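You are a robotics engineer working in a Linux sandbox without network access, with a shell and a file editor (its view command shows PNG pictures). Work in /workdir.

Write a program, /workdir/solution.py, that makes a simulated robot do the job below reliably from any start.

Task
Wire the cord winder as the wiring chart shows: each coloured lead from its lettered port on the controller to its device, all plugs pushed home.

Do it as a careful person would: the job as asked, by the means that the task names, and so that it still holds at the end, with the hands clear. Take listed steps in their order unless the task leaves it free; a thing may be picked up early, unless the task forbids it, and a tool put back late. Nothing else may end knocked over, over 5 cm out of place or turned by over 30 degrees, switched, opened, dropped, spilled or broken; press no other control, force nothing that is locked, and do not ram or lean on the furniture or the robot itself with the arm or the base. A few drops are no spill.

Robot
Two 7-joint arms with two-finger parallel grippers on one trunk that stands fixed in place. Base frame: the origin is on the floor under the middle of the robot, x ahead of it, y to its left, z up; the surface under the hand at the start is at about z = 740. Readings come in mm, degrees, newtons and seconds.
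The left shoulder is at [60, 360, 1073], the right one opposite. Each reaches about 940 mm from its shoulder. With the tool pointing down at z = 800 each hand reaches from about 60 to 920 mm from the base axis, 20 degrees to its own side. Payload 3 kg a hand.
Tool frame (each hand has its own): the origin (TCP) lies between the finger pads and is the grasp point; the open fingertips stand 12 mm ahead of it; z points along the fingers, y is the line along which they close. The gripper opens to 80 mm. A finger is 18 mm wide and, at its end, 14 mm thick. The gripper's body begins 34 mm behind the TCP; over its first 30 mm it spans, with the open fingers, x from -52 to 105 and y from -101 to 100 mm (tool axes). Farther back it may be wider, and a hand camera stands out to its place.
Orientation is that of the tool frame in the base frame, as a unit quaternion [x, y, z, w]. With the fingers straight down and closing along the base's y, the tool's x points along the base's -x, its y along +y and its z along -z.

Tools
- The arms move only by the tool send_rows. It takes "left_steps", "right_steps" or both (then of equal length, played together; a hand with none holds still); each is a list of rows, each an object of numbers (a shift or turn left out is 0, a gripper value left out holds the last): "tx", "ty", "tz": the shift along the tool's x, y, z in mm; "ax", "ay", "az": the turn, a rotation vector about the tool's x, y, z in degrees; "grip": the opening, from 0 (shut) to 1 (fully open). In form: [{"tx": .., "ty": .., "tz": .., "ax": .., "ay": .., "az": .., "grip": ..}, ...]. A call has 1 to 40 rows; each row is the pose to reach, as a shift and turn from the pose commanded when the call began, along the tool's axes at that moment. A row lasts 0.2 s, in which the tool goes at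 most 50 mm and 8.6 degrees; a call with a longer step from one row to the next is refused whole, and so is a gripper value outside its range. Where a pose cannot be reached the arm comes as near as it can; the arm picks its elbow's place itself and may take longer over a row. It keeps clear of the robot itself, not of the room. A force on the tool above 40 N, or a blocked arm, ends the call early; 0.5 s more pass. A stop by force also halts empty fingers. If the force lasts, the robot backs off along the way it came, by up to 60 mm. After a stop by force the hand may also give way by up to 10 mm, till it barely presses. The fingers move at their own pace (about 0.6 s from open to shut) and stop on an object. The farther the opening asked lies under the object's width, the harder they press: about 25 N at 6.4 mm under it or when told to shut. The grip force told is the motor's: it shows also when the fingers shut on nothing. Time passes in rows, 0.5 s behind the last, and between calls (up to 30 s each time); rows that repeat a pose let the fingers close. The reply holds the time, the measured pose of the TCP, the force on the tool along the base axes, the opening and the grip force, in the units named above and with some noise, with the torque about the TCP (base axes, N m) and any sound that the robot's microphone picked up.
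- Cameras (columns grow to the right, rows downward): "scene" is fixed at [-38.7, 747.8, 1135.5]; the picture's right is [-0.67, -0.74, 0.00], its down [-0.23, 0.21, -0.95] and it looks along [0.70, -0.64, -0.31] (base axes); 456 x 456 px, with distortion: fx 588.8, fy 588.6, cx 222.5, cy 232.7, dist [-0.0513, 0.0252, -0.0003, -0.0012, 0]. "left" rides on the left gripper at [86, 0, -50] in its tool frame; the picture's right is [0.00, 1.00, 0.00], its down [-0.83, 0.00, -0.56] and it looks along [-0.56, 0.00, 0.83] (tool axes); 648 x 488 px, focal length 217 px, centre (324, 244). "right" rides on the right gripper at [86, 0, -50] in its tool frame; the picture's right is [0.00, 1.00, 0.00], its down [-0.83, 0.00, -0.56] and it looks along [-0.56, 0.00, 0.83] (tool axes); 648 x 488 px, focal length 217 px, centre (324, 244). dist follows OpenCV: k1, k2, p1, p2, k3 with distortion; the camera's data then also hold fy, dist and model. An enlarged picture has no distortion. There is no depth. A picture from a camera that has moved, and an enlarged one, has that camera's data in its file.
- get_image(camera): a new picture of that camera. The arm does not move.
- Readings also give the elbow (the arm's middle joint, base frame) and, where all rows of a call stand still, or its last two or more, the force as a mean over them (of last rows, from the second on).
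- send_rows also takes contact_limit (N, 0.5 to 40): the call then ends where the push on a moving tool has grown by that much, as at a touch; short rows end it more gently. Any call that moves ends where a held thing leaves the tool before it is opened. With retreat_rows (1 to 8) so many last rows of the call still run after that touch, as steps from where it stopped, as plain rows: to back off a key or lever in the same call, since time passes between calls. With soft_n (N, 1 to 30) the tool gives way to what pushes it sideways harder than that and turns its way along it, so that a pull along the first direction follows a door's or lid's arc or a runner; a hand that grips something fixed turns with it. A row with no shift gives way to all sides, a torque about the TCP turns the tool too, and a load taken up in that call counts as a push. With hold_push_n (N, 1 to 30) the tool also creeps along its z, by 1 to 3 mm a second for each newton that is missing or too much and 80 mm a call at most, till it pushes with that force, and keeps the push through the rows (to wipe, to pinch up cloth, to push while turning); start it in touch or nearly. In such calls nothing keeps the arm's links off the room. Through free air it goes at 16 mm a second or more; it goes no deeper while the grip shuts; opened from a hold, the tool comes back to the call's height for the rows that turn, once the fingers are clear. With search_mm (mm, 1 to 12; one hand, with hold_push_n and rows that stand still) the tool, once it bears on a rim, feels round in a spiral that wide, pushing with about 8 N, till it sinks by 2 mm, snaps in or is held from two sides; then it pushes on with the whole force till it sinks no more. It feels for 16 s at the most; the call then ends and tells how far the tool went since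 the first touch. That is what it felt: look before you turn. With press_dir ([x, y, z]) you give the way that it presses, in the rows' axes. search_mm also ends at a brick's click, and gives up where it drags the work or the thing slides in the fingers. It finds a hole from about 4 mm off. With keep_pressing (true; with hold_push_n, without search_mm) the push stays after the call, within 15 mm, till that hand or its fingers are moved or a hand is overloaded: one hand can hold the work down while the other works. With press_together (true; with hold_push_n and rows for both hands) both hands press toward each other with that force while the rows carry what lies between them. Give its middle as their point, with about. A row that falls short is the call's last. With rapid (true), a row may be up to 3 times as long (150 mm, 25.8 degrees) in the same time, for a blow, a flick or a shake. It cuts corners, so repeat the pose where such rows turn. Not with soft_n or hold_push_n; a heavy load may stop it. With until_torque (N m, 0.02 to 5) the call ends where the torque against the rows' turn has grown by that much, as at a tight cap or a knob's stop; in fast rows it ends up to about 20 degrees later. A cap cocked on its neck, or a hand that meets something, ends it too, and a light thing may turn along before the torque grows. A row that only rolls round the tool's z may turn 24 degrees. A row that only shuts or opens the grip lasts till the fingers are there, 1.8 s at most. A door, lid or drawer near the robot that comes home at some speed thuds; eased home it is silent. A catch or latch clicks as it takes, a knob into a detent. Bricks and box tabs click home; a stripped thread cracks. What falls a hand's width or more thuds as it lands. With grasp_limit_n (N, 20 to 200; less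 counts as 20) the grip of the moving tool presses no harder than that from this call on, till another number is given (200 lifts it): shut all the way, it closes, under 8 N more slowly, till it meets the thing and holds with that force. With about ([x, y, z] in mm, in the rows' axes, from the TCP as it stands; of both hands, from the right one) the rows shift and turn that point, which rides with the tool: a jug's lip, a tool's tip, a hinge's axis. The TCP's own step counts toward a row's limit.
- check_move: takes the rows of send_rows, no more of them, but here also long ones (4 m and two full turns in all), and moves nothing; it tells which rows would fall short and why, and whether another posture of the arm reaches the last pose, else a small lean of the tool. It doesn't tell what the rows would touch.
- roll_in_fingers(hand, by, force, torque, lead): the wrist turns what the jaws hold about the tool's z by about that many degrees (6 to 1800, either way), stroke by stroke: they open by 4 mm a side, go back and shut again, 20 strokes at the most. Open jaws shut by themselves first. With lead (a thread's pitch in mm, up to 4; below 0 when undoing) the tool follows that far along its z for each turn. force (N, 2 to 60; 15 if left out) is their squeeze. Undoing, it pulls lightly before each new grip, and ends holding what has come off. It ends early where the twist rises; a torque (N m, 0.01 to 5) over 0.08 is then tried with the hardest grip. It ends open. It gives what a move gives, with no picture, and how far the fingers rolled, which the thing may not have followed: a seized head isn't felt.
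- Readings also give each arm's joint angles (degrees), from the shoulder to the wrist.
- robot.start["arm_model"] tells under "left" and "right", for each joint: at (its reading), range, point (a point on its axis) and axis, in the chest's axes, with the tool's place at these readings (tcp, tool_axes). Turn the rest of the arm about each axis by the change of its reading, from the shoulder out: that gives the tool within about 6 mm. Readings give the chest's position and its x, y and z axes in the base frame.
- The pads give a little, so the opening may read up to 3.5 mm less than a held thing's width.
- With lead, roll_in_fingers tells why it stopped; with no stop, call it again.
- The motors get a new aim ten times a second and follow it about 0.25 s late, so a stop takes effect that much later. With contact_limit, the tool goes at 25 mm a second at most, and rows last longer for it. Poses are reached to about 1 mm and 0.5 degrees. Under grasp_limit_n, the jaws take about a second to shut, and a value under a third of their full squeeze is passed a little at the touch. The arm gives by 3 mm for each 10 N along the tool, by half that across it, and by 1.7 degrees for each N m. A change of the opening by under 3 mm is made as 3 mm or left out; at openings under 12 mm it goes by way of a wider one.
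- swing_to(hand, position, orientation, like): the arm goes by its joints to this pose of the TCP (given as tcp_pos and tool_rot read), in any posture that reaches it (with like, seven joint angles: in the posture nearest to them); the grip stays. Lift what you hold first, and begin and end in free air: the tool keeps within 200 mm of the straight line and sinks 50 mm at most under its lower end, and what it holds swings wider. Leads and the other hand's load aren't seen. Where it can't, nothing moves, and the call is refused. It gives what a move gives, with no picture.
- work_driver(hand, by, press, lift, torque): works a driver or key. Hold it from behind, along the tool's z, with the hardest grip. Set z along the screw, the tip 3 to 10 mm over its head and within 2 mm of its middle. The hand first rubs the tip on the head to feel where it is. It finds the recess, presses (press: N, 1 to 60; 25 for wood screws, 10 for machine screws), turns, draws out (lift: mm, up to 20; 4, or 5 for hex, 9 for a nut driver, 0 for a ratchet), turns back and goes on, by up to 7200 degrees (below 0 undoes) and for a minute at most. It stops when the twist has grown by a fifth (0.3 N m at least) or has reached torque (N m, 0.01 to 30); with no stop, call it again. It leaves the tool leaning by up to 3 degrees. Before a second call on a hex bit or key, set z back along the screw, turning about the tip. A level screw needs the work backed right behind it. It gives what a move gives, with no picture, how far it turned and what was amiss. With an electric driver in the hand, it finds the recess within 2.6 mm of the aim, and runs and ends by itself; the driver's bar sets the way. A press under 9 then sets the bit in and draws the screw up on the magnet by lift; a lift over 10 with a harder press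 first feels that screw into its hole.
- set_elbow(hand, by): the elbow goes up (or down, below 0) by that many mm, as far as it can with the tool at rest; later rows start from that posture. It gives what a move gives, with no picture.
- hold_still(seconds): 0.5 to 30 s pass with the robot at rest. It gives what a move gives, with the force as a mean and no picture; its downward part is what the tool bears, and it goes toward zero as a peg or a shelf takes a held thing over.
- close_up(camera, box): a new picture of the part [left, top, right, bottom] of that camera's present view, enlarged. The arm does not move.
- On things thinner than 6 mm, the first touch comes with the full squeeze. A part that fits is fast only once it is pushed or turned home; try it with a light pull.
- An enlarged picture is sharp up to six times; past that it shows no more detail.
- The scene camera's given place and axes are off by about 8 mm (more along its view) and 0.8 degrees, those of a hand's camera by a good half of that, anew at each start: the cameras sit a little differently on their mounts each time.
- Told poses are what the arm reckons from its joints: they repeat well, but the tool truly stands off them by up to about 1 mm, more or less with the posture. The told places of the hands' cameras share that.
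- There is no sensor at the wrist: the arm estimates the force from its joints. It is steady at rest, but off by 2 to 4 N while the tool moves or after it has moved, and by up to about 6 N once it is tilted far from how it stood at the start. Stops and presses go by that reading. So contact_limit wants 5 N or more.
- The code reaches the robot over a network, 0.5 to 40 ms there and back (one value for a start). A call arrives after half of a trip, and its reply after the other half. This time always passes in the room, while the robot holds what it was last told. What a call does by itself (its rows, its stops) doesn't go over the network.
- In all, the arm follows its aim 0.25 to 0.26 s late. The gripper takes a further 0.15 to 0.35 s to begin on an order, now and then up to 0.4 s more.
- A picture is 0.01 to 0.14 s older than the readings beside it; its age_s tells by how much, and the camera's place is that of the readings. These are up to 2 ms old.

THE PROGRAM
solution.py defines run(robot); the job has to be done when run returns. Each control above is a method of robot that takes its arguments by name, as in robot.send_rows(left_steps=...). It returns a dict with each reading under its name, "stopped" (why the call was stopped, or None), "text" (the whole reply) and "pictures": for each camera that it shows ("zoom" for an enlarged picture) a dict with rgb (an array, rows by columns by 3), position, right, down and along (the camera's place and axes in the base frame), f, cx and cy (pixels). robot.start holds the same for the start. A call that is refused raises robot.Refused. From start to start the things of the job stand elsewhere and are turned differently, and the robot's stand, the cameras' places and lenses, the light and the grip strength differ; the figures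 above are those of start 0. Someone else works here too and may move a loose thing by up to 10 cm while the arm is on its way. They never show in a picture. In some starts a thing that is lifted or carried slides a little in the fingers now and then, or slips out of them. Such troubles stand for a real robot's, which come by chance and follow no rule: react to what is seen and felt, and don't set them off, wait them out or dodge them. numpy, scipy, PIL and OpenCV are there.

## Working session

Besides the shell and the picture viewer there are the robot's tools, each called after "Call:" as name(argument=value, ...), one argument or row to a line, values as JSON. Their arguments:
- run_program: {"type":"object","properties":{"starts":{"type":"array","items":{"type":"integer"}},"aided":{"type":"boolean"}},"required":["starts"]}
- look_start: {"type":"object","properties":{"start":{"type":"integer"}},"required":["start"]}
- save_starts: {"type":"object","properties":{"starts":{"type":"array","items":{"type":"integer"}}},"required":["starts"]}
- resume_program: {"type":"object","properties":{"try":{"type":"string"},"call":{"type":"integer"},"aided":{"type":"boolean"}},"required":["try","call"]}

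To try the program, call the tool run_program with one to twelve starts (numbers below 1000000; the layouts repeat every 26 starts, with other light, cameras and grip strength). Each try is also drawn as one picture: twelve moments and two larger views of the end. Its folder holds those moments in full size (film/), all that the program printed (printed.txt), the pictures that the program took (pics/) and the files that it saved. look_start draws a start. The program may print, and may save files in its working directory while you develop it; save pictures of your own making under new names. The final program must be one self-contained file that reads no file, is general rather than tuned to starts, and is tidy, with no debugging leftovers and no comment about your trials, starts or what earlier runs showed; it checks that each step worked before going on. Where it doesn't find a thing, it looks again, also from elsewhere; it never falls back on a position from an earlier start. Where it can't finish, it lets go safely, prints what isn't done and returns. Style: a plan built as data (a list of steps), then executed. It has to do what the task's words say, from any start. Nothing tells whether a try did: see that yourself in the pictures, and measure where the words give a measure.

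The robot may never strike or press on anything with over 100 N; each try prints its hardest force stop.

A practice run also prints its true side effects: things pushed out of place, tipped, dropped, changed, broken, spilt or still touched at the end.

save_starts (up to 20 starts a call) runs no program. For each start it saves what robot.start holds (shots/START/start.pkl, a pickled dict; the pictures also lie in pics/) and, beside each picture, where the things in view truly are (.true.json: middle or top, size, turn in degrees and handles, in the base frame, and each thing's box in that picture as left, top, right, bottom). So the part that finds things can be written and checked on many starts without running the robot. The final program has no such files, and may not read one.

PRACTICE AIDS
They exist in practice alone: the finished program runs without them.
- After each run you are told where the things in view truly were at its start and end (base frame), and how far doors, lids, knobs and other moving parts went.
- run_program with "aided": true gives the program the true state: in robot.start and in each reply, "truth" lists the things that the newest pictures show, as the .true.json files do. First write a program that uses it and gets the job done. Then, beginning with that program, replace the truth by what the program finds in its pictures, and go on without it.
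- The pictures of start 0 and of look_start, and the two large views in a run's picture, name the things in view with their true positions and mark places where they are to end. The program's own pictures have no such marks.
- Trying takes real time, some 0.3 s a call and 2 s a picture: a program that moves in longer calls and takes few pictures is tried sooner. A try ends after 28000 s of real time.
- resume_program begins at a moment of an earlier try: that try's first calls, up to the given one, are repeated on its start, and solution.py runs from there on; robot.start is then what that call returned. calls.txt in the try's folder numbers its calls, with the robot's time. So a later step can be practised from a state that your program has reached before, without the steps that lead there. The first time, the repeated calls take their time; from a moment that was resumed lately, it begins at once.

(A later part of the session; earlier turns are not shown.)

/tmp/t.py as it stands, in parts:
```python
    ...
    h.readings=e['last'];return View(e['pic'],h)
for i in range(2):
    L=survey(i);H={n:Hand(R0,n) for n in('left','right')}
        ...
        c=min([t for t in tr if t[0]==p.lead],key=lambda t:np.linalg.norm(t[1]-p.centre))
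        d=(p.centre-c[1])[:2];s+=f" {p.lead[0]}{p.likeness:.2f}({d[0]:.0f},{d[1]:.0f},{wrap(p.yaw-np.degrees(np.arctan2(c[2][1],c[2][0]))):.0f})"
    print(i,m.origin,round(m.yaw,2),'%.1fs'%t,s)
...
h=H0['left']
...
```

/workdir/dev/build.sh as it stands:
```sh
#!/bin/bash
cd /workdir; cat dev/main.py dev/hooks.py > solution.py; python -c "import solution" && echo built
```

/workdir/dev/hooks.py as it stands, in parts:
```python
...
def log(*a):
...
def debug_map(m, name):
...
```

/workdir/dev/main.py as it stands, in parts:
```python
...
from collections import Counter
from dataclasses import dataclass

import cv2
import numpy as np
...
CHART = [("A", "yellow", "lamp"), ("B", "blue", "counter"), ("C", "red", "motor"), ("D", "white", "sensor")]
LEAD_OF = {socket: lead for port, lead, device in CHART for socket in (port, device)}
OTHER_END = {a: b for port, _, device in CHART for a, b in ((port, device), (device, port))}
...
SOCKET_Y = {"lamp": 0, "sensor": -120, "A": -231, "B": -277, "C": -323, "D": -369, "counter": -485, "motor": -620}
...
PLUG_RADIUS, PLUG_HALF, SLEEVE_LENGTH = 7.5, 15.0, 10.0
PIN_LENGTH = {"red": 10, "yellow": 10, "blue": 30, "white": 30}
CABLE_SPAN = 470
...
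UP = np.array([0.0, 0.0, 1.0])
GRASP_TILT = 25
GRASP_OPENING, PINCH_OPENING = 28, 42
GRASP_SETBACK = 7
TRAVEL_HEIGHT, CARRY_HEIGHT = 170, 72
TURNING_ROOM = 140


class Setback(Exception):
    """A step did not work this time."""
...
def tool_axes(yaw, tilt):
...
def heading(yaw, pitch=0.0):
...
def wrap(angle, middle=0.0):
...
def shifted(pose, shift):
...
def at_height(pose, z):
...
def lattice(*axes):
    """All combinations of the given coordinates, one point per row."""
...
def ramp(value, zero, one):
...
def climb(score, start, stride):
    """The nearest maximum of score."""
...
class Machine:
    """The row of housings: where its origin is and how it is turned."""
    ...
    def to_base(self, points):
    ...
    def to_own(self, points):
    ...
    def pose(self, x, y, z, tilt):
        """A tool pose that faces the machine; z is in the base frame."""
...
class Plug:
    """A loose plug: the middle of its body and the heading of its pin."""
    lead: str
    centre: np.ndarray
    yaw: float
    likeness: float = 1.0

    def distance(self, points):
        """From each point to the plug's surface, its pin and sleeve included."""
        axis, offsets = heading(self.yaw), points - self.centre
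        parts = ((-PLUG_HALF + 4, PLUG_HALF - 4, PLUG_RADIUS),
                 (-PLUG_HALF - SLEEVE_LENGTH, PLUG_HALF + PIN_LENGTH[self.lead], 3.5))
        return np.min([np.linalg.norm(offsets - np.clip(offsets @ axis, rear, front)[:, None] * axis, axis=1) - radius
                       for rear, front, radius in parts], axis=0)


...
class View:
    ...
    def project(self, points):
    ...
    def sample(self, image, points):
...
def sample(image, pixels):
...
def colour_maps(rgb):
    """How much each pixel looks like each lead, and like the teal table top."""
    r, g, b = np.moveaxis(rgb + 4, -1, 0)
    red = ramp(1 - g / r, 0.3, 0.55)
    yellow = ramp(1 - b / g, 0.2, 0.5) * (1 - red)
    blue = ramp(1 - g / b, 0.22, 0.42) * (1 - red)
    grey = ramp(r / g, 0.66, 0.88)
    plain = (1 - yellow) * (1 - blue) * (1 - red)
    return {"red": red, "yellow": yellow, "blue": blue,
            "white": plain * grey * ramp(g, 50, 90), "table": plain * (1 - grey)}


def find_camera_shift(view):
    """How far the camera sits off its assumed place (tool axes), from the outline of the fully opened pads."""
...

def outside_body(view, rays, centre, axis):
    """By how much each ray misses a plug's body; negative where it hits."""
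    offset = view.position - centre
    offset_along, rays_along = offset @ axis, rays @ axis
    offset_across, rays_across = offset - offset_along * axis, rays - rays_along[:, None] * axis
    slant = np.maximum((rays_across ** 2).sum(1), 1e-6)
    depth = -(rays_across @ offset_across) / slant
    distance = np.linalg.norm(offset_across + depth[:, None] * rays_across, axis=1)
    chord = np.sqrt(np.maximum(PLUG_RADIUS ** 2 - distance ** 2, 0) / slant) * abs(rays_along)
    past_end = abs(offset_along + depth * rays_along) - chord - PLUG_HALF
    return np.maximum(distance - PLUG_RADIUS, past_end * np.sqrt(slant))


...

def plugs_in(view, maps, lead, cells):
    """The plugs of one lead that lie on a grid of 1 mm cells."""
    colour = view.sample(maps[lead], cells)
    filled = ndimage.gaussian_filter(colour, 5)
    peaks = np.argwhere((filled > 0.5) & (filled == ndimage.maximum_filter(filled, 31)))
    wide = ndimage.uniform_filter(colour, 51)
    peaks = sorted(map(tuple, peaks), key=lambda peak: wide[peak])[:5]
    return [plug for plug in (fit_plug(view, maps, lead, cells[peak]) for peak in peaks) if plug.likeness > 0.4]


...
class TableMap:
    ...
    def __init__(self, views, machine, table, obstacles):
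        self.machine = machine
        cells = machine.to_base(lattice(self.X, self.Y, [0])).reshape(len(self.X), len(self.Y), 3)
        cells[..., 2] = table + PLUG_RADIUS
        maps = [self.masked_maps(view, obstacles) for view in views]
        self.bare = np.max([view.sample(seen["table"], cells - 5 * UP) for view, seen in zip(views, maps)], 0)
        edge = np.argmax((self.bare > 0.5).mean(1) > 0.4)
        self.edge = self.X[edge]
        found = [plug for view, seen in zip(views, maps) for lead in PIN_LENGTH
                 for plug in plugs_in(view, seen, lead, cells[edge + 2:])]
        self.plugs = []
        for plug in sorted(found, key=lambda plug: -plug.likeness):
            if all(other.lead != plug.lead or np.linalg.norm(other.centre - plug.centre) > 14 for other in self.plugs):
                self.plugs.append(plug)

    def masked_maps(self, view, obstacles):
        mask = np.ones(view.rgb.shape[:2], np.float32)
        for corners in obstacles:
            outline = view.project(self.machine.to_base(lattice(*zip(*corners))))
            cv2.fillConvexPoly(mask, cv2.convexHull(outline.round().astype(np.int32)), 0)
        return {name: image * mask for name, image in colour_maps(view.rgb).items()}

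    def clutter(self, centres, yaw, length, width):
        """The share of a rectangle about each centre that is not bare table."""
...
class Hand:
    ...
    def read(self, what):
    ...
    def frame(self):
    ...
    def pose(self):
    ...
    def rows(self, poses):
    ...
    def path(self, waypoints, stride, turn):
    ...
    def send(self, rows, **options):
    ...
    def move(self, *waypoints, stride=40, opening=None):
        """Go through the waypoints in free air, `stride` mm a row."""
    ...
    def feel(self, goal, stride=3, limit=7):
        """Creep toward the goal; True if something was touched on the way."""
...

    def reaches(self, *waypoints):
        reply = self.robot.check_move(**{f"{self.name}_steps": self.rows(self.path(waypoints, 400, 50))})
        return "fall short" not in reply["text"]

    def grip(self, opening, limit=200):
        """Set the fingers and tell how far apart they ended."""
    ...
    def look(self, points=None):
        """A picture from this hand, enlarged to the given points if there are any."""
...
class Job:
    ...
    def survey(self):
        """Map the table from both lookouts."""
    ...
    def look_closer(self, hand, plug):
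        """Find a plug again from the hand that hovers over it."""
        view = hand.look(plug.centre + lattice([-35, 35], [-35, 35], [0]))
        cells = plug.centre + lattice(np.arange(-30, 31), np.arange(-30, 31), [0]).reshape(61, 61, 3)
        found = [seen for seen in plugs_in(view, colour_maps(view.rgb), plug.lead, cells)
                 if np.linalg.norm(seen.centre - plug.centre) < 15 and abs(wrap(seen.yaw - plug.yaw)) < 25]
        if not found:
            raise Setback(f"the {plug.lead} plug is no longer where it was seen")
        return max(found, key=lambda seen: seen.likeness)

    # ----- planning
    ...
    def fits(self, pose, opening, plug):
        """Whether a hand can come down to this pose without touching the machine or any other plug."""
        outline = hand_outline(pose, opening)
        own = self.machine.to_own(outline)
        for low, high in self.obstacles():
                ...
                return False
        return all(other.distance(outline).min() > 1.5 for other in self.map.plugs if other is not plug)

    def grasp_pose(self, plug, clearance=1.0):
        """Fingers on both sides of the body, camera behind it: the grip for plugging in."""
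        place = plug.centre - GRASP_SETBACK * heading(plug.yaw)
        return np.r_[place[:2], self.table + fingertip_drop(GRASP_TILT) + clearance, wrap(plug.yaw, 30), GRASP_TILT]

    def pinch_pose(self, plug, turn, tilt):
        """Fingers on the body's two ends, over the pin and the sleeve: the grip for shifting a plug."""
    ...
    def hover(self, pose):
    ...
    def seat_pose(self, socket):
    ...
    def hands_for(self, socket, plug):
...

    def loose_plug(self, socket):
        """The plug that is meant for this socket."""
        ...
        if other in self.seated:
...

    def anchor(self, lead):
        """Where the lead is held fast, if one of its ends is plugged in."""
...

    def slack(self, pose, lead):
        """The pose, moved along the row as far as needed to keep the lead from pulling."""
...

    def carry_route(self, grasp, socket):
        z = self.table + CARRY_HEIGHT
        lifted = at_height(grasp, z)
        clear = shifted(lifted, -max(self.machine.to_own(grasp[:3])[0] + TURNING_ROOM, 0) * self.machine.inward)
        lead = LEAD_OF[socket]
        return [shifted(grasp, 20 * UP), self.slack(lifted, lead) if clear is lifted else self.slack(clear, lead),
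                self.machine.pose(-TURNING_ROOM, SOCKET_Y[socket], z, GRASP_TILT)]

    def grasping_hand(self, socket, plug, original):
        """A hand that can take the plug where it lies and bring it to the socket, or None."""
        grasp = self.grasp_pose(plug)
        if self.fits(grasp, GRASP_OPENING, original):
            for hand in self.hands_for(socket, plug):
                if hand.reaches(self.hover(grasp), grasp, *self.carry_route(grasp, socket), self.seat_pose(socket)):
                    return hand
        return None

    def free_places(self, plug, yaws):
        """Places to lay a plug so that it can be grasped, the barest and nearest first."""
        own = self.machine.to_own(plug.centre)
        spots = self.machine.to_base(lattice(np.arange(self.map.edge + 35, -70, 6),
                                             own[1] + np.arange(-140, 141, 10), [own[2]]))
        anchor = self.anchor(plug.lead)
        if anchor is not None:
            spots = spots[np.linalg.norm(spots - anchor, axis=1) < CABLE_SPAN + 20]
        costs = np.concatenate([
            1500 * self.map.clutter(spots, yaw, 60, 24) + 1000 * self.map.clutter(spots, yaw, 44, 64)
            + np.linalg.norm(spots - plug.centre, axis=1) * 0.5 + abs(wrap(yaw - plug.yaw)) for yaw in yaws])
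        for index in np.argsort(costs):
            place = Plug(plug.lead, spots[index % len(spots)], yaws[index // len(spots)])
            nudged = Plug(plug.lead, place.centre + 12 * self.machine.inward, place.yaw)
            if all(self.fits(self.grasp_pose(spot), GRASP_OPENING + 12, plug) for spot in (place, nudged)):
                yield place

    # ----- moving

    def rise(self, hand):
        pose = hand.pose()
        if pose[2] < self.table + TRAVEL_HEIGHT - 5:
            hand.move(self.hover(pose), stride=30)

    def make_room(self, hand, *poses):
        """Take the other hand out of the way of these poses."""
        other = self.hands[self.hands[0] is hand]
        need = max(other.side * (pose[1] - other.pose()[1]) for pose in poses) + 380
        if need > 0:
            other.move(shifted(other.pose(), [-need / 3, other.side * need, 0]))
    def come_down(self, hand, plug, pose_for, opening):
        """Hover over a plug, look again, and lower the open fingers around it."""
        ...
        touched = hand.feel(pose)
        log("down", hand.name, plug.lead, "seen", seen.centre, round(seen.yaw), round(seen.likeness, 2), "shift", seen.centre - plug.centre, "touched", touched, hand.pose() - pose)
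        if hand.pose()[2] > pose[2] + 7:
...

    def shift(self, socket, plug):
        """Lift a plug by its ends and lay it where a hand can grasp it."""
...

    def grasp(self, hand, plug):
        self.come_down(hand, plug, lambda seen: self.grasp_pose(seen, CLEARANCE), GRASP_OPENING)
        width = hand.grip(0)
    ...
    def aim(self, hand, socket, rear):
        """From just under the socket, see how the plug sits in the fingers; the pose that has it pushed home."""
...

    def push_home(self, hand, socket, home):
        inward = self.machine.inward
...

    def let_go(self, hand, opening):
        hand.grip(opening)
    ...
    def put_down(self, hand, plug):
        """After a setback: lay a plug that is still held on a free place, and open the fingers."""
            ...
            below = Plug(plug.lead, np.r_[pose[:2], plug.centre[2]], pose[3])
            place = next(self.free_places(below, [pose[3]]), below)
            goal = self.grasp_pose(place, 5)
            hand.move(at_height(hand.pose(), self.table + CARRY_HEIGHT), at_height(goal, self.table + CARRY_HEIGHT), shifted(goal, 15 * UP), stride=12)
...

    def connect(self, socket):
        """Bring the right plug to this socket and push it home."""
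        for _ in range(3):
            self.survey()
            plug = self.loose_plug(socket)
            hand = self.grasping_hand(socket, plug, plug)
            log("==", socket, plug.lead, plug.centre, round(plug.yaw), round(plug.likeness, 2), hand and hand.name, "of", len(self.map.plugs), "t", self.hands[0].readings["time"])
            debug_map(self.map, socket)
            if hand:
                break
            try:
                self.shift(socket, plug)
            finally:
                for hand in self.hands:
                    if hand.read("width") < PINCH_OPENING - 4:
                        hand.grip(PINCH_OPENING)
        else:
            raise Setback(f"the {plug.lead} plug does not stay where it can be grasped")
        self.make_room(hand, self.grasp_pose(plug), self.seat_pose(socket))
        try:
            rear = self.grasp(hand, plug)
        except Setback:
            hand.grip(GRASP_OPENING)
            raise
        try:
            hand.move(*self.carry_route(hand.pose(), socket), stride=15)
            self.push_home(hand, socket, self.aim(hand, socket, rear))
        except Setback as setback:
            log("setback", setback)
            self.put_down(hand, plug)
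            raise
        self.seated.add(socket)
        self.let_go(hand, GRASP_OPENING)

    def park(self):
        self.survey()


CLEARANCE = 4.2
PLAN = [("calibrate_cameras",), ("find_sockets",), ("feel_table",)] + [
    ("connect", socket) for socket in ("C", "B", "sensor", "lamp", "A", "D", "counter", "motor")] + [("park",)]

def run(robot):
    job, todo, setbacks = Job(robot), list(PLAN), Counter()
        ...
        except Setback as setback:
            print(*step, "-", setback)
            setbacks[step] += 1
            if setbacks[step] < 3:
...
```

View /workdir/dev/g.png

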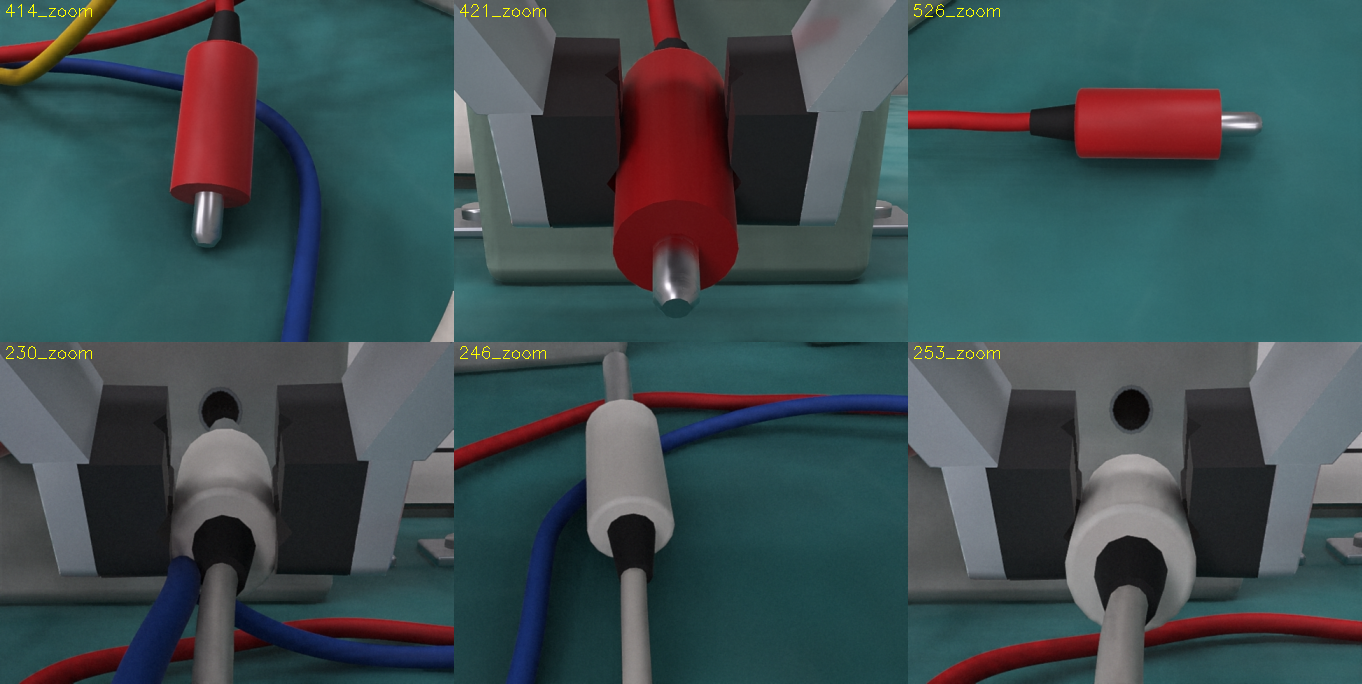

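```bash
cd /workdir; python - <<'EOF'
s=open('dev/main.py').read()
def sub(a,b,new):
    global s
    i=s.index(a); j=s.index(b,i); s=s[:i]+new+s[j:]
def rep(a,b):
    global s
    assert a in s,a
    s=s.replace(a,b)
rep('''    plain = (1 - yellow) * (1 - blue) * (1 - red)
    return {"red": red, "yellow": yellow, "blue": blue,
            "white": plain * grey * ramp(g, 50, 90), "table": plain * (1 - grey)}
''','''    plain = (1 - yellow) * (1 - blue) * (1 - red)
    table = plain * (1 - grey)
    light = (g * table).sum() / (table.sum() + 1)
    return {"red": red, "yellow": yellow, "blue": blue, "white": plain * grey * ramp(g, 50, 90),
            "black": plain * ramp(r / g, 0.55, 0.75) * ramp(g / max(light, 70), 0.65, 0.45), "table": table}
''')
rep('like each lead, and like the teal table top','like each lead, like a black sleeve and like the teal table top')
sub('def outside_body','def plugs_in','''def outside_cylinder(view, rays, centre, axis, radius=PLUG_RADIUS, half=PLUG_HALF):
    """By how much each ray misses a cylinder; negative where it hits."""
    offset = view.position - centre
    offset_along, rays_along = offset @ axis, rays @ axis
    offset_across, rays_across = offset - offset_along * axis, rays - rays_along[:, None] * axis
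    slant = np.maximum((rays_across ** 2).sum(1), 1e-6)
    depth = -(rays_across @ offset_across) / slant
    distance = np.linalg.norm(offset_across + depth[:, None] * rays_across, axis=1)
    chord = np.sqrt(np.maximum(radius ** 2 - distance ** 2, 0) / slant) * abs(rays_along)
    past_end = abs(offset_along + depth * rays_along) - chord - half
    return np.maximum(distance - radius, past_end * np.sqrt(slant))


def pixels_round(view, centre, reach):
    """Up to about 100 by 100 pixels that cover the surroundings of a point, and their spacing there."""
    around = view.project(centre + lattice([-reach, reach], [-reach, reach], [-8, 8]))
    low, high = (np.clip(corner, 0, view.rgb.shape[1::-1]) for corner in (around.min(0), around.max(0)))
    stride = max(1, int(max(high - low) / 90))
    pixels = lattice(*[np.arange(int(a), int(b), stride) for a, b in zip(low, high)])
    return pixels, stride * np.linalg.norm(centre - view.position) / view.focal


def share(values, region):
    return values @ region / max(region.sum(), 1)


def fit_plug(view, maps, lead, centre):
    """Fit a lying plug to the patch of colour near `centre`; its rear is the end with the sleeve and the cable."""
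    pixels, spacing = pixels_round(view, centre, 40)
    rays, (colour, table, black) = view.rays(pixels), (sample(maps[name], pixels) for name in (lead, "table", "black"))
    weight = colour - table - 0.3 * (1 - colour)

    def outside(x):
        return outside_cylinder(view, rays, np.r_[x[:2], centre[2]], heading(4 * x[2]))

    def cover(x):
        return weight @ (1 - np.tanh(outside(x) / (0.6 * spacing)))

    x = climb(cover, max((np.r_[centre[:2], yaw / 4] for yaw in range(0, 180, 15)), key=cover), 2.5)
    centre, yaw, miss = np.r_[x[:2], centre[2]], 4 * x[2], outside(x)

    def rearness(axis):
        sleeve = outside_cylinder(view, rays, centre + 20 * axis, axis, 5, 5) < 0
        cable = outside_cylinder(view, rays, centre + 32 * axis, axis, 7, 4) < 0
        return ramp(share(black, sleeve & (miss > 0)), 0, 0.3) + 0.7 * ramp(share(colour, cable & (miss > 2)), 0, 0.15)

    sense = rearness(-heading(yaw)) - rearness(heading(yaw))
    likeness = share(colour, miss < -1) - 1.5 * share(colour, (miss > 3) & (miss < 10)) - ramp(abs(sense), 0.6, 0) / 2
    plug = Plug(lead, centre, wrap(yaw if sense > 0 else yaw + 180), likeness)
    plug.sense = abs(sense)
    return plug


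def seated_gap(view, lead, socket, inward):
    """How far the plug in a socket stands off the housing; None if no plug shows there."""
    maps = colour_maps(view.rgb)
    pixels, _ = pixels_round(view, socket - 30 * inward, 35)
    rays, colour, black = view.rays(pixels), sample(maps[lead], pixels), sample(maps["black"], pixels)

    def match(gap):
        rear = socket - (2 * PLUG_HALF + gap) * inward
        sleeve = outside_cylinder(view, rays, rear - 5 * inward, inward, 3.4, 5) < 0
        body = outside_cylinder(view, rays, rear + PLUG_HALF * inward, inward) < 0
        return share(colour, body & ~sleeve) + share(black - colour, sleeve)

    gap = max(np.arange(-5, 25, 0.5), key=match)
    log("gap", lead, gap, round(match(gap), 2))
    return gap if match(gap) > 1.1 else None


''')
rep('''        self.bare = np.max([view.sample(seen["table"], cells - 5 * UP) for view, seen in zip(views, maps)], 0)
''','''        bare, sight = (np.array([view.sample(seen[name], cells - 5 * UP) for view, seen in zip(views, maps)])
                       for name in ("table", "sight"))
        self.bare = np.where(sight > 0.99, bare, bare.max(0)).min(0)
''')
rep('''        return {name: image * mask for name, image in colour_maps(view.rgb).items()}''','''        return {name: image * mask for name, image in colour_maps(view.rgb).items()} | {"sight": mask}''')
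rep('TRAVEL_HEIGHT, CARRY_HEIGHT = 170, 72','TRAVEL_HEIGHT, CARRY_HEIGHT = 170, 82')
rep('''    def reaches(self, *waypoints):
        reply = self.robot.check_move(**{f"{self.name}_steps": self.rows(self.path(waypoints, 400, 50))})
''','''    def push(self, shift):
        """Move the commanded pose on by a shift, whatever load is on the hand; True if something snapped."""
        steps = np.linspace(0, shift @ self.frame()[1], int(np.linalg.norm(shift) / 2.5) + 2)[1:]
        self.send([dict(zip(("tx", "ty", "tz"), map(float, step))) for step in steps], contact_limit=30)
        return "snap" in self.readings["text"]

    def reaches(self, *waypoints):
        reply = self.robot.check_move(**{f"{self.name}_steps": self.rows(self.path(waypoints, 400, 50))})
        if "fall short" in reply["text"]: log("   unreachable", waypoints[1], reply["text"][:170])
''')
rep('''        return max(found, key=lambda seen: seen.likeness)
''','''        seen = max(found, key=lambda seen: seen.likeness)
        beside = lattice(np.arange(-17, 6), np.r_[-30:-10, 11:31], [-6]) @ Machine(seen.centre, seen.yaw).axes.T
        seen.crowded = (view.sample(maps["table"], seen.centre + beside) < 0.5).mean() > 0.02
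        return seen
''')
rep('''        found = [seen for seen in plugs_in(view, colour_maps(view.rgb), plug.lead, cells)''','''        maps = colour_maps(view.rgb)
        found = [seen for seen in plugs_in(view, maps, plug.lead, cells)''')
rep("lattice([-35, 35], [-35, 35], [0]))","lattice([-38, 38], [-38, 38], [0]))")
rep('''    likeness: float = 1.0
''','''    likeness: float = 1.0
    crowded: bool = True
''')
rep('''    def grasp_pose(self, plug, clearance=1.0):
        """Fingers on both sides of the body, camera behind it: the grip for plugging in."""
        place = plug.centre - GRASP_SETBACK * heading(plug.yaw)
''','''    def grasp_pose(self, plug):
        """Fingers on both sides of the body, camera behind it, above any cables: the grip for plugging in."""
        place = plug.centre - GRASP_SETBACK * heading(plug.yaw)
        clearance = 4.2 if plug.crowded else 1.5
''')
sub('    def carry_route','    # ----- moving','''    def carry_route(self, grasp, socket):
        lifted = at_height(grasp, self.table + CARRY_HEIGHT)
        clear = shifted(lifted, -max(self.machine.to_own(grasp[:3])[0] + TURNING_ROOM, 0) * self.machine.inward)
        return [shifted(grasp, 20 * UP), *(self.slack(pose, LEAD_OF[socket]) for pose in (lifted, clear)),
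                self.machine.pose(-TURNING_ROOM, SOCKET_Y[socket], lifted[2], GRASP_TILT)]

    def grasping_hand(self, socket, place, plug):
        """A hand that can take the plug at this place and bring it to the socket, or None."""
        grasp = self.grasp_pose(place)
        if self.fits(grasp, GRASP_OPENING, plug):
            for hand in self.hands_for(socket, place):
                if hand.reaches(self.hover(grasp), grasp, *self.carry_route(grasp, socket), self.seat_pose(socket)):
                    return hand
        return None

    def pinches(self, plug):
        """The ways (turn, tilt) in which a plug can be taken by its ends, the best first."""
        ways = [(turn, tilt) for tilt in (15, 25, 33, 5) for turn in (90, -90, 78, -78, 102, -102, 68, -68, 112, -112)
                if self.fits(self.pinch_pose(plug, turn, tilt), PINCH_OPENING, plug)]
        return sorted(ways, key=lambda way: 3 * abs(abs(way[0]) - 90) + abs(self.pinch_pose(plug, *way)[3]) / 4)

    def shut_in(self, socket, own):
        """The other loose plugs that would be hard to get at once this socket is filled."""
        def near(plug):
            x, y, _ = self.machine.to_own(plug.centre)
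            return abs(y - SOCKET_Y[socket]) < np.interp(x, [-115, -110, -75, -45], [0, 60, 60, 125])

        return [plug for plug in self.loose_plugs() if plug is not own and near(plug) and self.pinches(plug)]

    def free_places(self, plug, yaws):
        """Places to lay a plug so that it can be grasped, the barest and nearest first."""
        own = self.machine.to_own(plug.centre)
        spots = self.machine.to_base(lattice(np.arange(self.map.edge + 40, -115, 6),
                                             own[1] + np.arange(-140, 141, 10), [own[2]]))
        anchor = self.anchor(plug.lead)
        if anchor is not None:
            spots = spots[np.linalg.norm(spots - anchor, axis=1) < CABLE_SPAN + 20]
        moves = spots - plug.centre
        effort = 0.5 * np.linalg.norm(moves, axis=1) + 0.5 * abs(moves @ heading(plug.yaw))
        under_cables = sum(120 * ramp(abs(self.machine.to_own(spots)[:, 1] - SOCKET_Y[name]), 80, 30)
                           for name in self.seated)
        costs = np.concatenate([
            700 * self.map.clutter(spots, yaw, 60, 24) + 400 * self.map.clutter(spots, yaw, 44, 64) + effort
            + under_cables + 0.5 * abs(wrap(yaw - plug.yaw)) + 2 * max(abs(wrap(yaw - self.machine.yaw)) - 85, 0)
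            for yaw in yaws])
        for index in np.argsort(costs):
            centre, yaw = spots[index % len(spots)], yaws[index // len(spots)]
            settled = [Plug(plug.lead, centre + self.machine.axes @ [10, y, 0], yaw + turn)
                       for y, turn in lattice([-10, 10], [-12, 12])]
            if all(self.fits(self.grasp_pose(place), GRASP_OPENING + 8, plug) for place in settled):
                yield Plug(plug.lead, centre, yaw)

''')
sub('    def loose_plug(self','    def anchor','''    def loose_plugs(self):
        """The likeliest plugs on the map, as many of each lead as are not plugged in."""
        loose = []
        for port, lead, device in CHART:
            anchor = self.anchor(lead)
            seen = [plug for plug in self.map.plugs if plug.lead == lead
                    and (anchor is None or np.linalg.norm(plug.centre - anchor) < CABLE_SPAN + 100)]
            loose += seen[:len({port, device} - self.seated)]
        return loose

    def plug_for(self, socket):
        """The loose plug of the socket's lead that lies on the socket's side."""
        plugs = [plug for plug in self.loose_plugs() if plug.lead == LEAD_OF[socket]]
        if not plugs:
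            raise Setback(f"no loose {LEAD_OF[socket]} plug is in sight")
        return max(plugs, key=lambda plug: plug.centre[1] * (SOCKET_Y[socket] - SOCKET_Y[OTHER_END[socket]]))

    def socket_for(self, plug):
        return next(name for name in SOCKET_Y if LEAD_OF[name] == plug.lead and name not in self.seated
                    and self.plug_for(name) is plug)

''')
rep("for other in self.map.plugs if other is not plug)","for other in self.loose_plugs() if other is not plug)")
sub('    def rise(self','    def make_room','''    def rise(self, hand):
        """Up to travel height, by feel, since a cable may have caught on a finger."""
        for sideways in (25, -50, 75, -100):
            if hand.pose()[2] > self.table + TRAVEL_HEIGHT - 5 or not hand.feel(self.hover(hand.pose()), 5, 10):
                return
            log("caught", hand.pose(), hand.read("ft_force"))
            hand.feel(shifted(hand.pose(), [0, sideways, 0]), 5, 10)
        raise Setback(f"the {hand.name} hand is caught")

''')
sub('    def shift(self','    def grasp(self','''    def shift(self, plug):
        """Lift a plug by its ends and lay it where a hand can grasp it."""
        socket = self.socket_for(plug)
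        choices = ((hand, way, self.pinch_pose(plug, *way)) for way in self.pinches(plug)[:6]
                   for hand in sorted(self.hands, key=lambda hand: -hand.side * plug.centre[1]))
        hand, way, pinch = next((choice for choice in choices
                                 if choice[0].reaches(self.hover(choice[2]), choice[2])), [None] * 3)
        if hand is None:
            raise Setback(f"the {plug.lead} plug cannot be reached where it lies")
        toward_machine = np.sign(wrap(self.machine.yaw - plug.yaw))
        for place in islice(self.free_places(plug, plug.yaw + toward_machine * np.array([0, 15, 35, 60, 90])), 40):
            goal = self.pinch_pose(place, *way)
            if self.fits(goal, PINCH_OPENING, plug) and self.grasping_hand(socket, place, plug):
                break
        else:
            raise Setback(f"there is no free place for the {plug.lead} plug")
        log("shift", plug.lead, plug.centre, round(plug.yaw), "to", place.centre, round(place.yaw), way)
        self.make_room(hand, pinch, goal)
        self.come_down(hand, plug, lambda seen: self.pinch_pose(seen, *way), PINCH_OPENING)
        try:
            width = hand.grip(0, limit=20)
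            log("pinch width", width)
            if not 26 < width < 34:
                raise Setback(f"the {plug.lead} plug is not between the fingers")
            lifted = shifted(hand.pose(), 50 * UP - 8 * self.machine.inward)
            hand.move(shifted(hand.pose(), 15 * UP - 4 * self.machine.inward), self.slack(lifted, plug.lead),
                      shifted(goal, 50 * UP), shifted(goal, 12 * UP), stride=10)
            hand.feel(shifted(goal, UP))
        finally:
            hand.grip(PINCH_OPENING)

''')
rep("from dataclasses import dataclass\n","from dataclasses import dataclass\nfrom itertools import islice\n")
rep("self.come_down(hand, plug, lambda seen: self.grasp_pose(seen, CLEARANCE), GRASP_OPENING)","self.come_down(hand, plug, self.grasp_pose, GRASP_OPENING)")
rep('round(seen.likeness, 2), "shift", seen.centre - plug.centre,','round(seen.likeness, 2), round(seen.sense, 1), "crowded", seen.crowded,')
sub('    def push_home','    def let_go','''    def drive(self, hand, goal):
        """Push toward the machine, then harder by steps, till the plug snaps in; ends unloaded."""
        inward = self.machine.inward
        rest = hand.read("ft_force")
        snapped = hand.push(((goal - hand.pose())[:3] @ inward + 2.5) * inward)
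        while True:
            load, past = (rest - hand.read("ft_force")) @ inward, (hand.pose() - goal)[:3] @ inward
            log("   drive load %.1f past %.1f" % (load, past), hand.read("ft_force") - rest, snapped, (hand.readings["stopped"] or "")[30:70])
            if snapped or hand.readings["stopped"] or load > 26 or past > 4:
                break
            snapped = hand.push(1.5 * inward)
        return hand.push(-GIVE * max(load, 0) * inward) or snapped

    def plug_in(self, hand, socket, home):
        """Lead the held plug's pin into the socket and push; True if it snapped home."""
        inward, pin = self.machine.inward, PIN_LENGTH[LEAD_OF[socket]]
        hand.move(shifted(home, -(pin + 12) * inward), shifted(home, -(pin + 4) * inward), stride=6)
        touched = hand.feel(shifted(home, (4.5 - pin) * inward), stride=2)
        depth = (hand.pose() - home)[:3] @ inward + pin
        log("enter", touched, "depth %.1f" % depth, hand.pose() - home)
        if touched and depth < 1.5:
            raise Setback(f"the pin missed the socket {socket}")
        return self.drive(hand, home)

    def press_home(self, hand, socket):
        """Push on the rear face of a plug that sticks in its socket, with the fingertips astride its sleeve."""
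        inward = self.machine.inward
        axes = tool_axes(self.machine.yaw, GRASP_TILT)
        rear = self.machine.socket(socket) - 2 * PLUG_HALF * inward - 1.5 * UP
        home = np.r_[rear - axes @ [-8.6, 0, 11], self.machine.yaw, GRASP_TILT]
        start = shifted(home, -(PIN_LENGTH[LEAD_OF[socket]] * 0.7 + 6) * inward)
        hand.move(at_height(start, max(hand.pose()[2], start[2])), stride=10, opening=GRASP_OPENING)
        hand.feel(start, stride=5)
        hand.grip(9.5)
        snapped = self.drive(hand, home)
        gap = (home - hand.pose())[:3] @ inward
        log("press", snapped, "gap %.1f" % gap)
        hand.push(-3 * inward)
        self.let_go(hand, GRASP_OPENING)
        return snapped or abs(gap) < 1.5

''')
rep("TURNING_ROOM = 140\n","TURNING_ROOM = 140\nGIVE = 0.17\n")
rep("goal = self.grasp_pose(place, 5)","goal = shifted(self.grasp_pose(place), UP)")
rep("place = next(self.free_places(below, [pose[3]]), below)","place = next(self.free_places(below, [pose[3]]), below)")
sub('    def connect(self','def run(robot)','''    def connect(self, socket):
        """Bring the right plug to this socket and push it home."""
        moved = set()
        for _ in range(6):
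            self.survey()
            plug = self.plug_for(socket)
            hand = self.grasping_hand(socket, plug, plug)
            others = [other for other in self.shut_in(socket, plug) if other.lead not in moved]
            log("==", socket, plug.lead, plug.centre, round(plug.yaw), round(plug.likeness, 2), round(plug.sense, 1), hand and hand.name, "of", len(self.map.plugs), "t", max(h.readings["time"] for h in self.hands), [o.lead for o in others])
            debug_map(self.map, socket)
            if others:
                moved.add(others[0].lead)
                self.shift(others[0])
            elif hand is None:
                self.shift(plug)
            else:
                break
        else:
            raise Setback(f"the {plug.lead} plug does not stay where it can be grasped")
        self.make_room(hand, self.grasp_pose(plug), self.seat_pose(socket))
        try:
            rear = self.grasp(hand, plug)
        except Setback:
            hand.grip(GRASP_OPENING)
            raise
        try:
            hand.move(*self.carry_route(hand.pose(), socket), stride=15)
            snapped = self.plug_in(hand, socket, self.aim(hand, socket, rear))
        except Setback:
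            self.put_down(hand, plug)
            raise
        if snapped:
            self.let_go(hand, GRASP_OPENING)
        else:
            hand.grip(GRASP_OPENING)
            if not self.press_home(hand, socket):
                raise Setback(f"the plug did not go home in {socket}")
        self.seated.add(socket)

    def inspect(self):
        self.survey()
        debug_map(self.map, "end")
        for socket in sorted(self.seated, key=SOCKET_Y.get):
            place = self.machine.socket(socket)
            hand = min(self.hands, key=lambda hand: abs(hand.pose()[1] - place[1]))
            view = hand.look(place + lattice([-70, 10], [-30, 30], [-10, 10]))
            seated_gap(view, LEAD_OF[socket], place, self.machine.inward)


PLAN = [("calibrate_cameras",), ("find_sockets",), ("feel_table",)] + [
    ("connect", socket) for socket in ("A", "lamp", "C", "B", "sensor", "D", "counter", "motor")] + [("inspect",)]


''')
rep('''            print(*step, "-", setback)
''','''            print(*step, "-", str(setback)[:90]); log("SETBACK", *step, setback)
''')
open('dev/main.py','w').write(s)
EOF
dev/build.sh; sed -i 's/range(2)/range(12)/; s/{p.likeness:.2f}/{p.likeness:.2f}|{p.sense:.1f}/' /tmp/t.py; cd /tmp; python /tmp/t.py | head -12 | cut -c1-250
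```

```text
built
0 [687.98 390.16 780.26] 0.02 0.9s  y0.98|1.5(1,0,1) y0.98|1.5(2,1,2) b0.94|1.5(2,1,-1) r0.92|1.7(1,0,2) b0.91|1.7(2,0,-2) r0.88|1.2(1,1,-6) w0.85|1.0(2,1,-0) w0.83|0.6(2,-0,-1)
1 [786.66 240.84 779.14] 0.09 1.1s  b0.99|1.6(-2,2,1) y0.99|1.7(-0,1,2) y0.98|1.7(-1,1,1) b0.98|1.4(-1,-0,-1) r0.97|1.7(-1,2,1) w0.93|1.0(-1,1,-0) w0.92|1.0(-0,1,1) r0.87|1.4(-1,0,-1)
2 [687.18 240.   779.31] 0.04 1.1s  y0.96|1.7(-0,1,1) y0.95|1.6(-0,1,-1) r0.94|1.5(-0,0,-1) b0.94|1.1(1,0,-0) r0.94|1.7(0,-1,3) b0.93|1.7(0,1,-0) w0.92|1.0(0,1,0) w0.92|0.9(1,0,-0)
3 [686.52 239.5  779.01] 0.05 1.0s  y0.98|1.6(0,0,0) y0.98|1.4(-1,-1,2) w0.95|0.9(1,-0,2) b0.93|1.6(0,-1,1) b0.93|1.5(0,0,0) w0.93|0.9(-0,0,-0) r0.92|1.3(-1,-1,1) r0.91|1.6(-1,0,1)
4 [787.16 239.29 778.09] -0.08 1.1s  y0.97|1.6(-2,0,4) y0.97|1.7(-3,-0,-0) r0.96|1.3(-2,-0,-2) r0.94|1.7(-3,-0,-0) w0.93|0.9(-2,-1,1) w0.92|0.8(-1,0,-0) b0.89|1.7(-2,-0,2) b0.89|1.2(-1,-0,-1) w0.54|0.6(89,-74,165)
5 [787.3  339.29 779.4 ] -0.1 0.9s  r0.99|1.6(-1,-0,1) r0.99|1.3(-1,-1,2) b0.99|1.6(-0,-0,-0) b0.98|1.6(-0,0,1) y0.93|1.3(-1,0,0) y0.93|1.5(-1,-0,0) w0.87|0.8(0,0,-0) w0.79|0.5(-0,-0,-1)
6 [786.58 290.05 778.2 ] -0.06 1.0s  r0.98|1.5(-2,0,-1) b0.96|1.3(-1,0,-0) r0.96|1.7(-2,0,3) b0.96|1.7(-2,1,-0) w0.93|1.0(-1,2,1) y0.93|1.7(-2,1,-2) y0.91|1.3(-2,1,0)
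7 [786.47 391.09 780.02] 0.18 1.1s  r0.98|1.5(1,1,-1) r0.97|1.7(0,1,-3) b0.97|1.7(1,1,-0) b0.95|1.7(1,0,0) y0.89|1.4(1,2,-1) y0.89|1.7(-0,2,-2) w0.86|1.0(0,1,0) w0.79|0.6(1,1,0)
8 [688.07 240.06 780.34] -0.03 0.8s  y0.96|1.7(2,-1,0) y0.96|1.6(1,-1,-0) r0.95|1.2(2,-1,-1) b0.94|1.3(1,-1,1) r0.94|1.7(1,-0,-0) b0.93|1.7(2,1,2) w0.92|0.7(1,0,-0) w0.88|1.0(2,1,1) r0.47|0.1(66,-272,-125)
9 [687.27 289.85 779.36] 0.01 0.7s  y0.99|1.5(0,1,3) y0.99|1.6(-0,0,1) r0.98|1.7(0,-0,2) r0.98|1.4(0,0,1) b0.94|1.3(0,1,1) b0.93|1.7(-0,-0,0) w0.93|0.7(0,0,2) w0.91|1.0(1,1,-0) r0.46|0.0(-17,-265,89)
10 [688.37 239.56 779.96] -0.06 0.9s  r0.98|1.1(1,-0,1) y0.95|1.7(2,1,-1) y0.95|1.5(1,0,-0) r0.94|1.7(1,-0,1) b0.93|1.1(1,-0,1) w0.93|0.8(2,0,1) w0.92|0.9(1,-0,-1) b0.92|1.7(1,0,1)
11 [788.13 389.59 780.03] -0.07 1.0s  b1.00|1.5(1,-0,3) b0.99|1.7(0,-0,1) r0.97|1.7(1,1,-1) r0.96|1.5(1,0,2) w0.91|0.9(1,-1,2) y0.88|1.2(-0,-1,-3) w0.87|1.0(0,0,-1) y0.87|1.6(1,0,-2)
```

```bash
cd /workdir && ls && ls dev && wc -l dev/main.py && cat dev/build.sh && cat dev/hooks.py
```

```text
dev
pics
runs
shots
solution.py
start0
build.sh
cal.pkl
col.py
data.py
e2.py
e3.py
e4.py
e5.py
e6.py
e7.py
e8.py
explore1.py
fing.py
fing2.py
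g.png
g2.png
gauge.py
grid.py
holes1.py
hooks.py
m_left0.png
m_left1.png
m_left2.png
m_right0.png
m_right1.png
m_right2.png
m_scene0.png
m_scene1.png
m_scene2.png
main.py
meas1.py
ml.py
mont.py
p1_base.py
tmpl.py
tr.py
world_cal.pkl
xlib.py
951 dev/main.py
#!/bin/bash
cd /workdir; cat dev/main.py dev/hooks.py > solution.py; python -c "import solution" && echo built


# ---- development hooks
import os
np.set_printoptions(precision=1, suppress=True, linewidth=200)
_n = [0]
def log(*a):
    with open("log.txt", "a") as f: print(*a, file=f)
def debug_view(view, rear, yaw, pitch, spots, name):
    import pickle
    _n[0] += 1
    v = copy.copy(view); v.rgb = view.rgb.astype(np.uint8)
    pickle.dump(dict(v.__dict__, rear=rear, yaw=yaw, pitch=pitch, name=name), open(f"aim{_n[0]:02d}_{name}.pkl", "wb"))
    im = view.rgb.astype(np.uint8).copy()
    ring = PLUG_RADIUS * np.array([heading(yaw + 90, a) for a in range(0, 360, 12)])
    for d, c in ((0.75, (255, 0, 255)), (29.25, (0, 255, 0))):
        for u in view.project(rear + d * heading(yaw, pitch) + ring): cv2.circle(im, tuple(int(round(x)) for x in u), 2, c, -1)
    for u in view.project(spots): cv2.circle(im, tuple(int(round(x)) for x in u), 4, (255, 255, 0), -1)
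    cv2.imwrite(f"aim{_n[0]:02d}_{name}.jpg", im[::-1, ::-1, ::-1])
def debug_map(m, name):
    _n[0] += 1
    im = np.repeat((m.bare[..., None] * 200).astype(np.uint8), 3, 2)
    for p in m.plugs:
        o = m.machine.to_own(np.array([p.centre, p.centre + 30 * heading(p.yaw)]))[:, 1::-1] - [m.Y[0], m.X[0]]
        cv2.arrowedLine(im, *[tuple(int(x) for x in q) for q in o], {"red": (0, 0, 255), "blue": (255, 80, 0), "yellow": (0, 255, 255), "white": (255, 255, 255)}[p.lead], 2)
    cv2.imwrite(f"map{_n[0]:02d}_{name}.jpg", im[::-1, ::-1])
```

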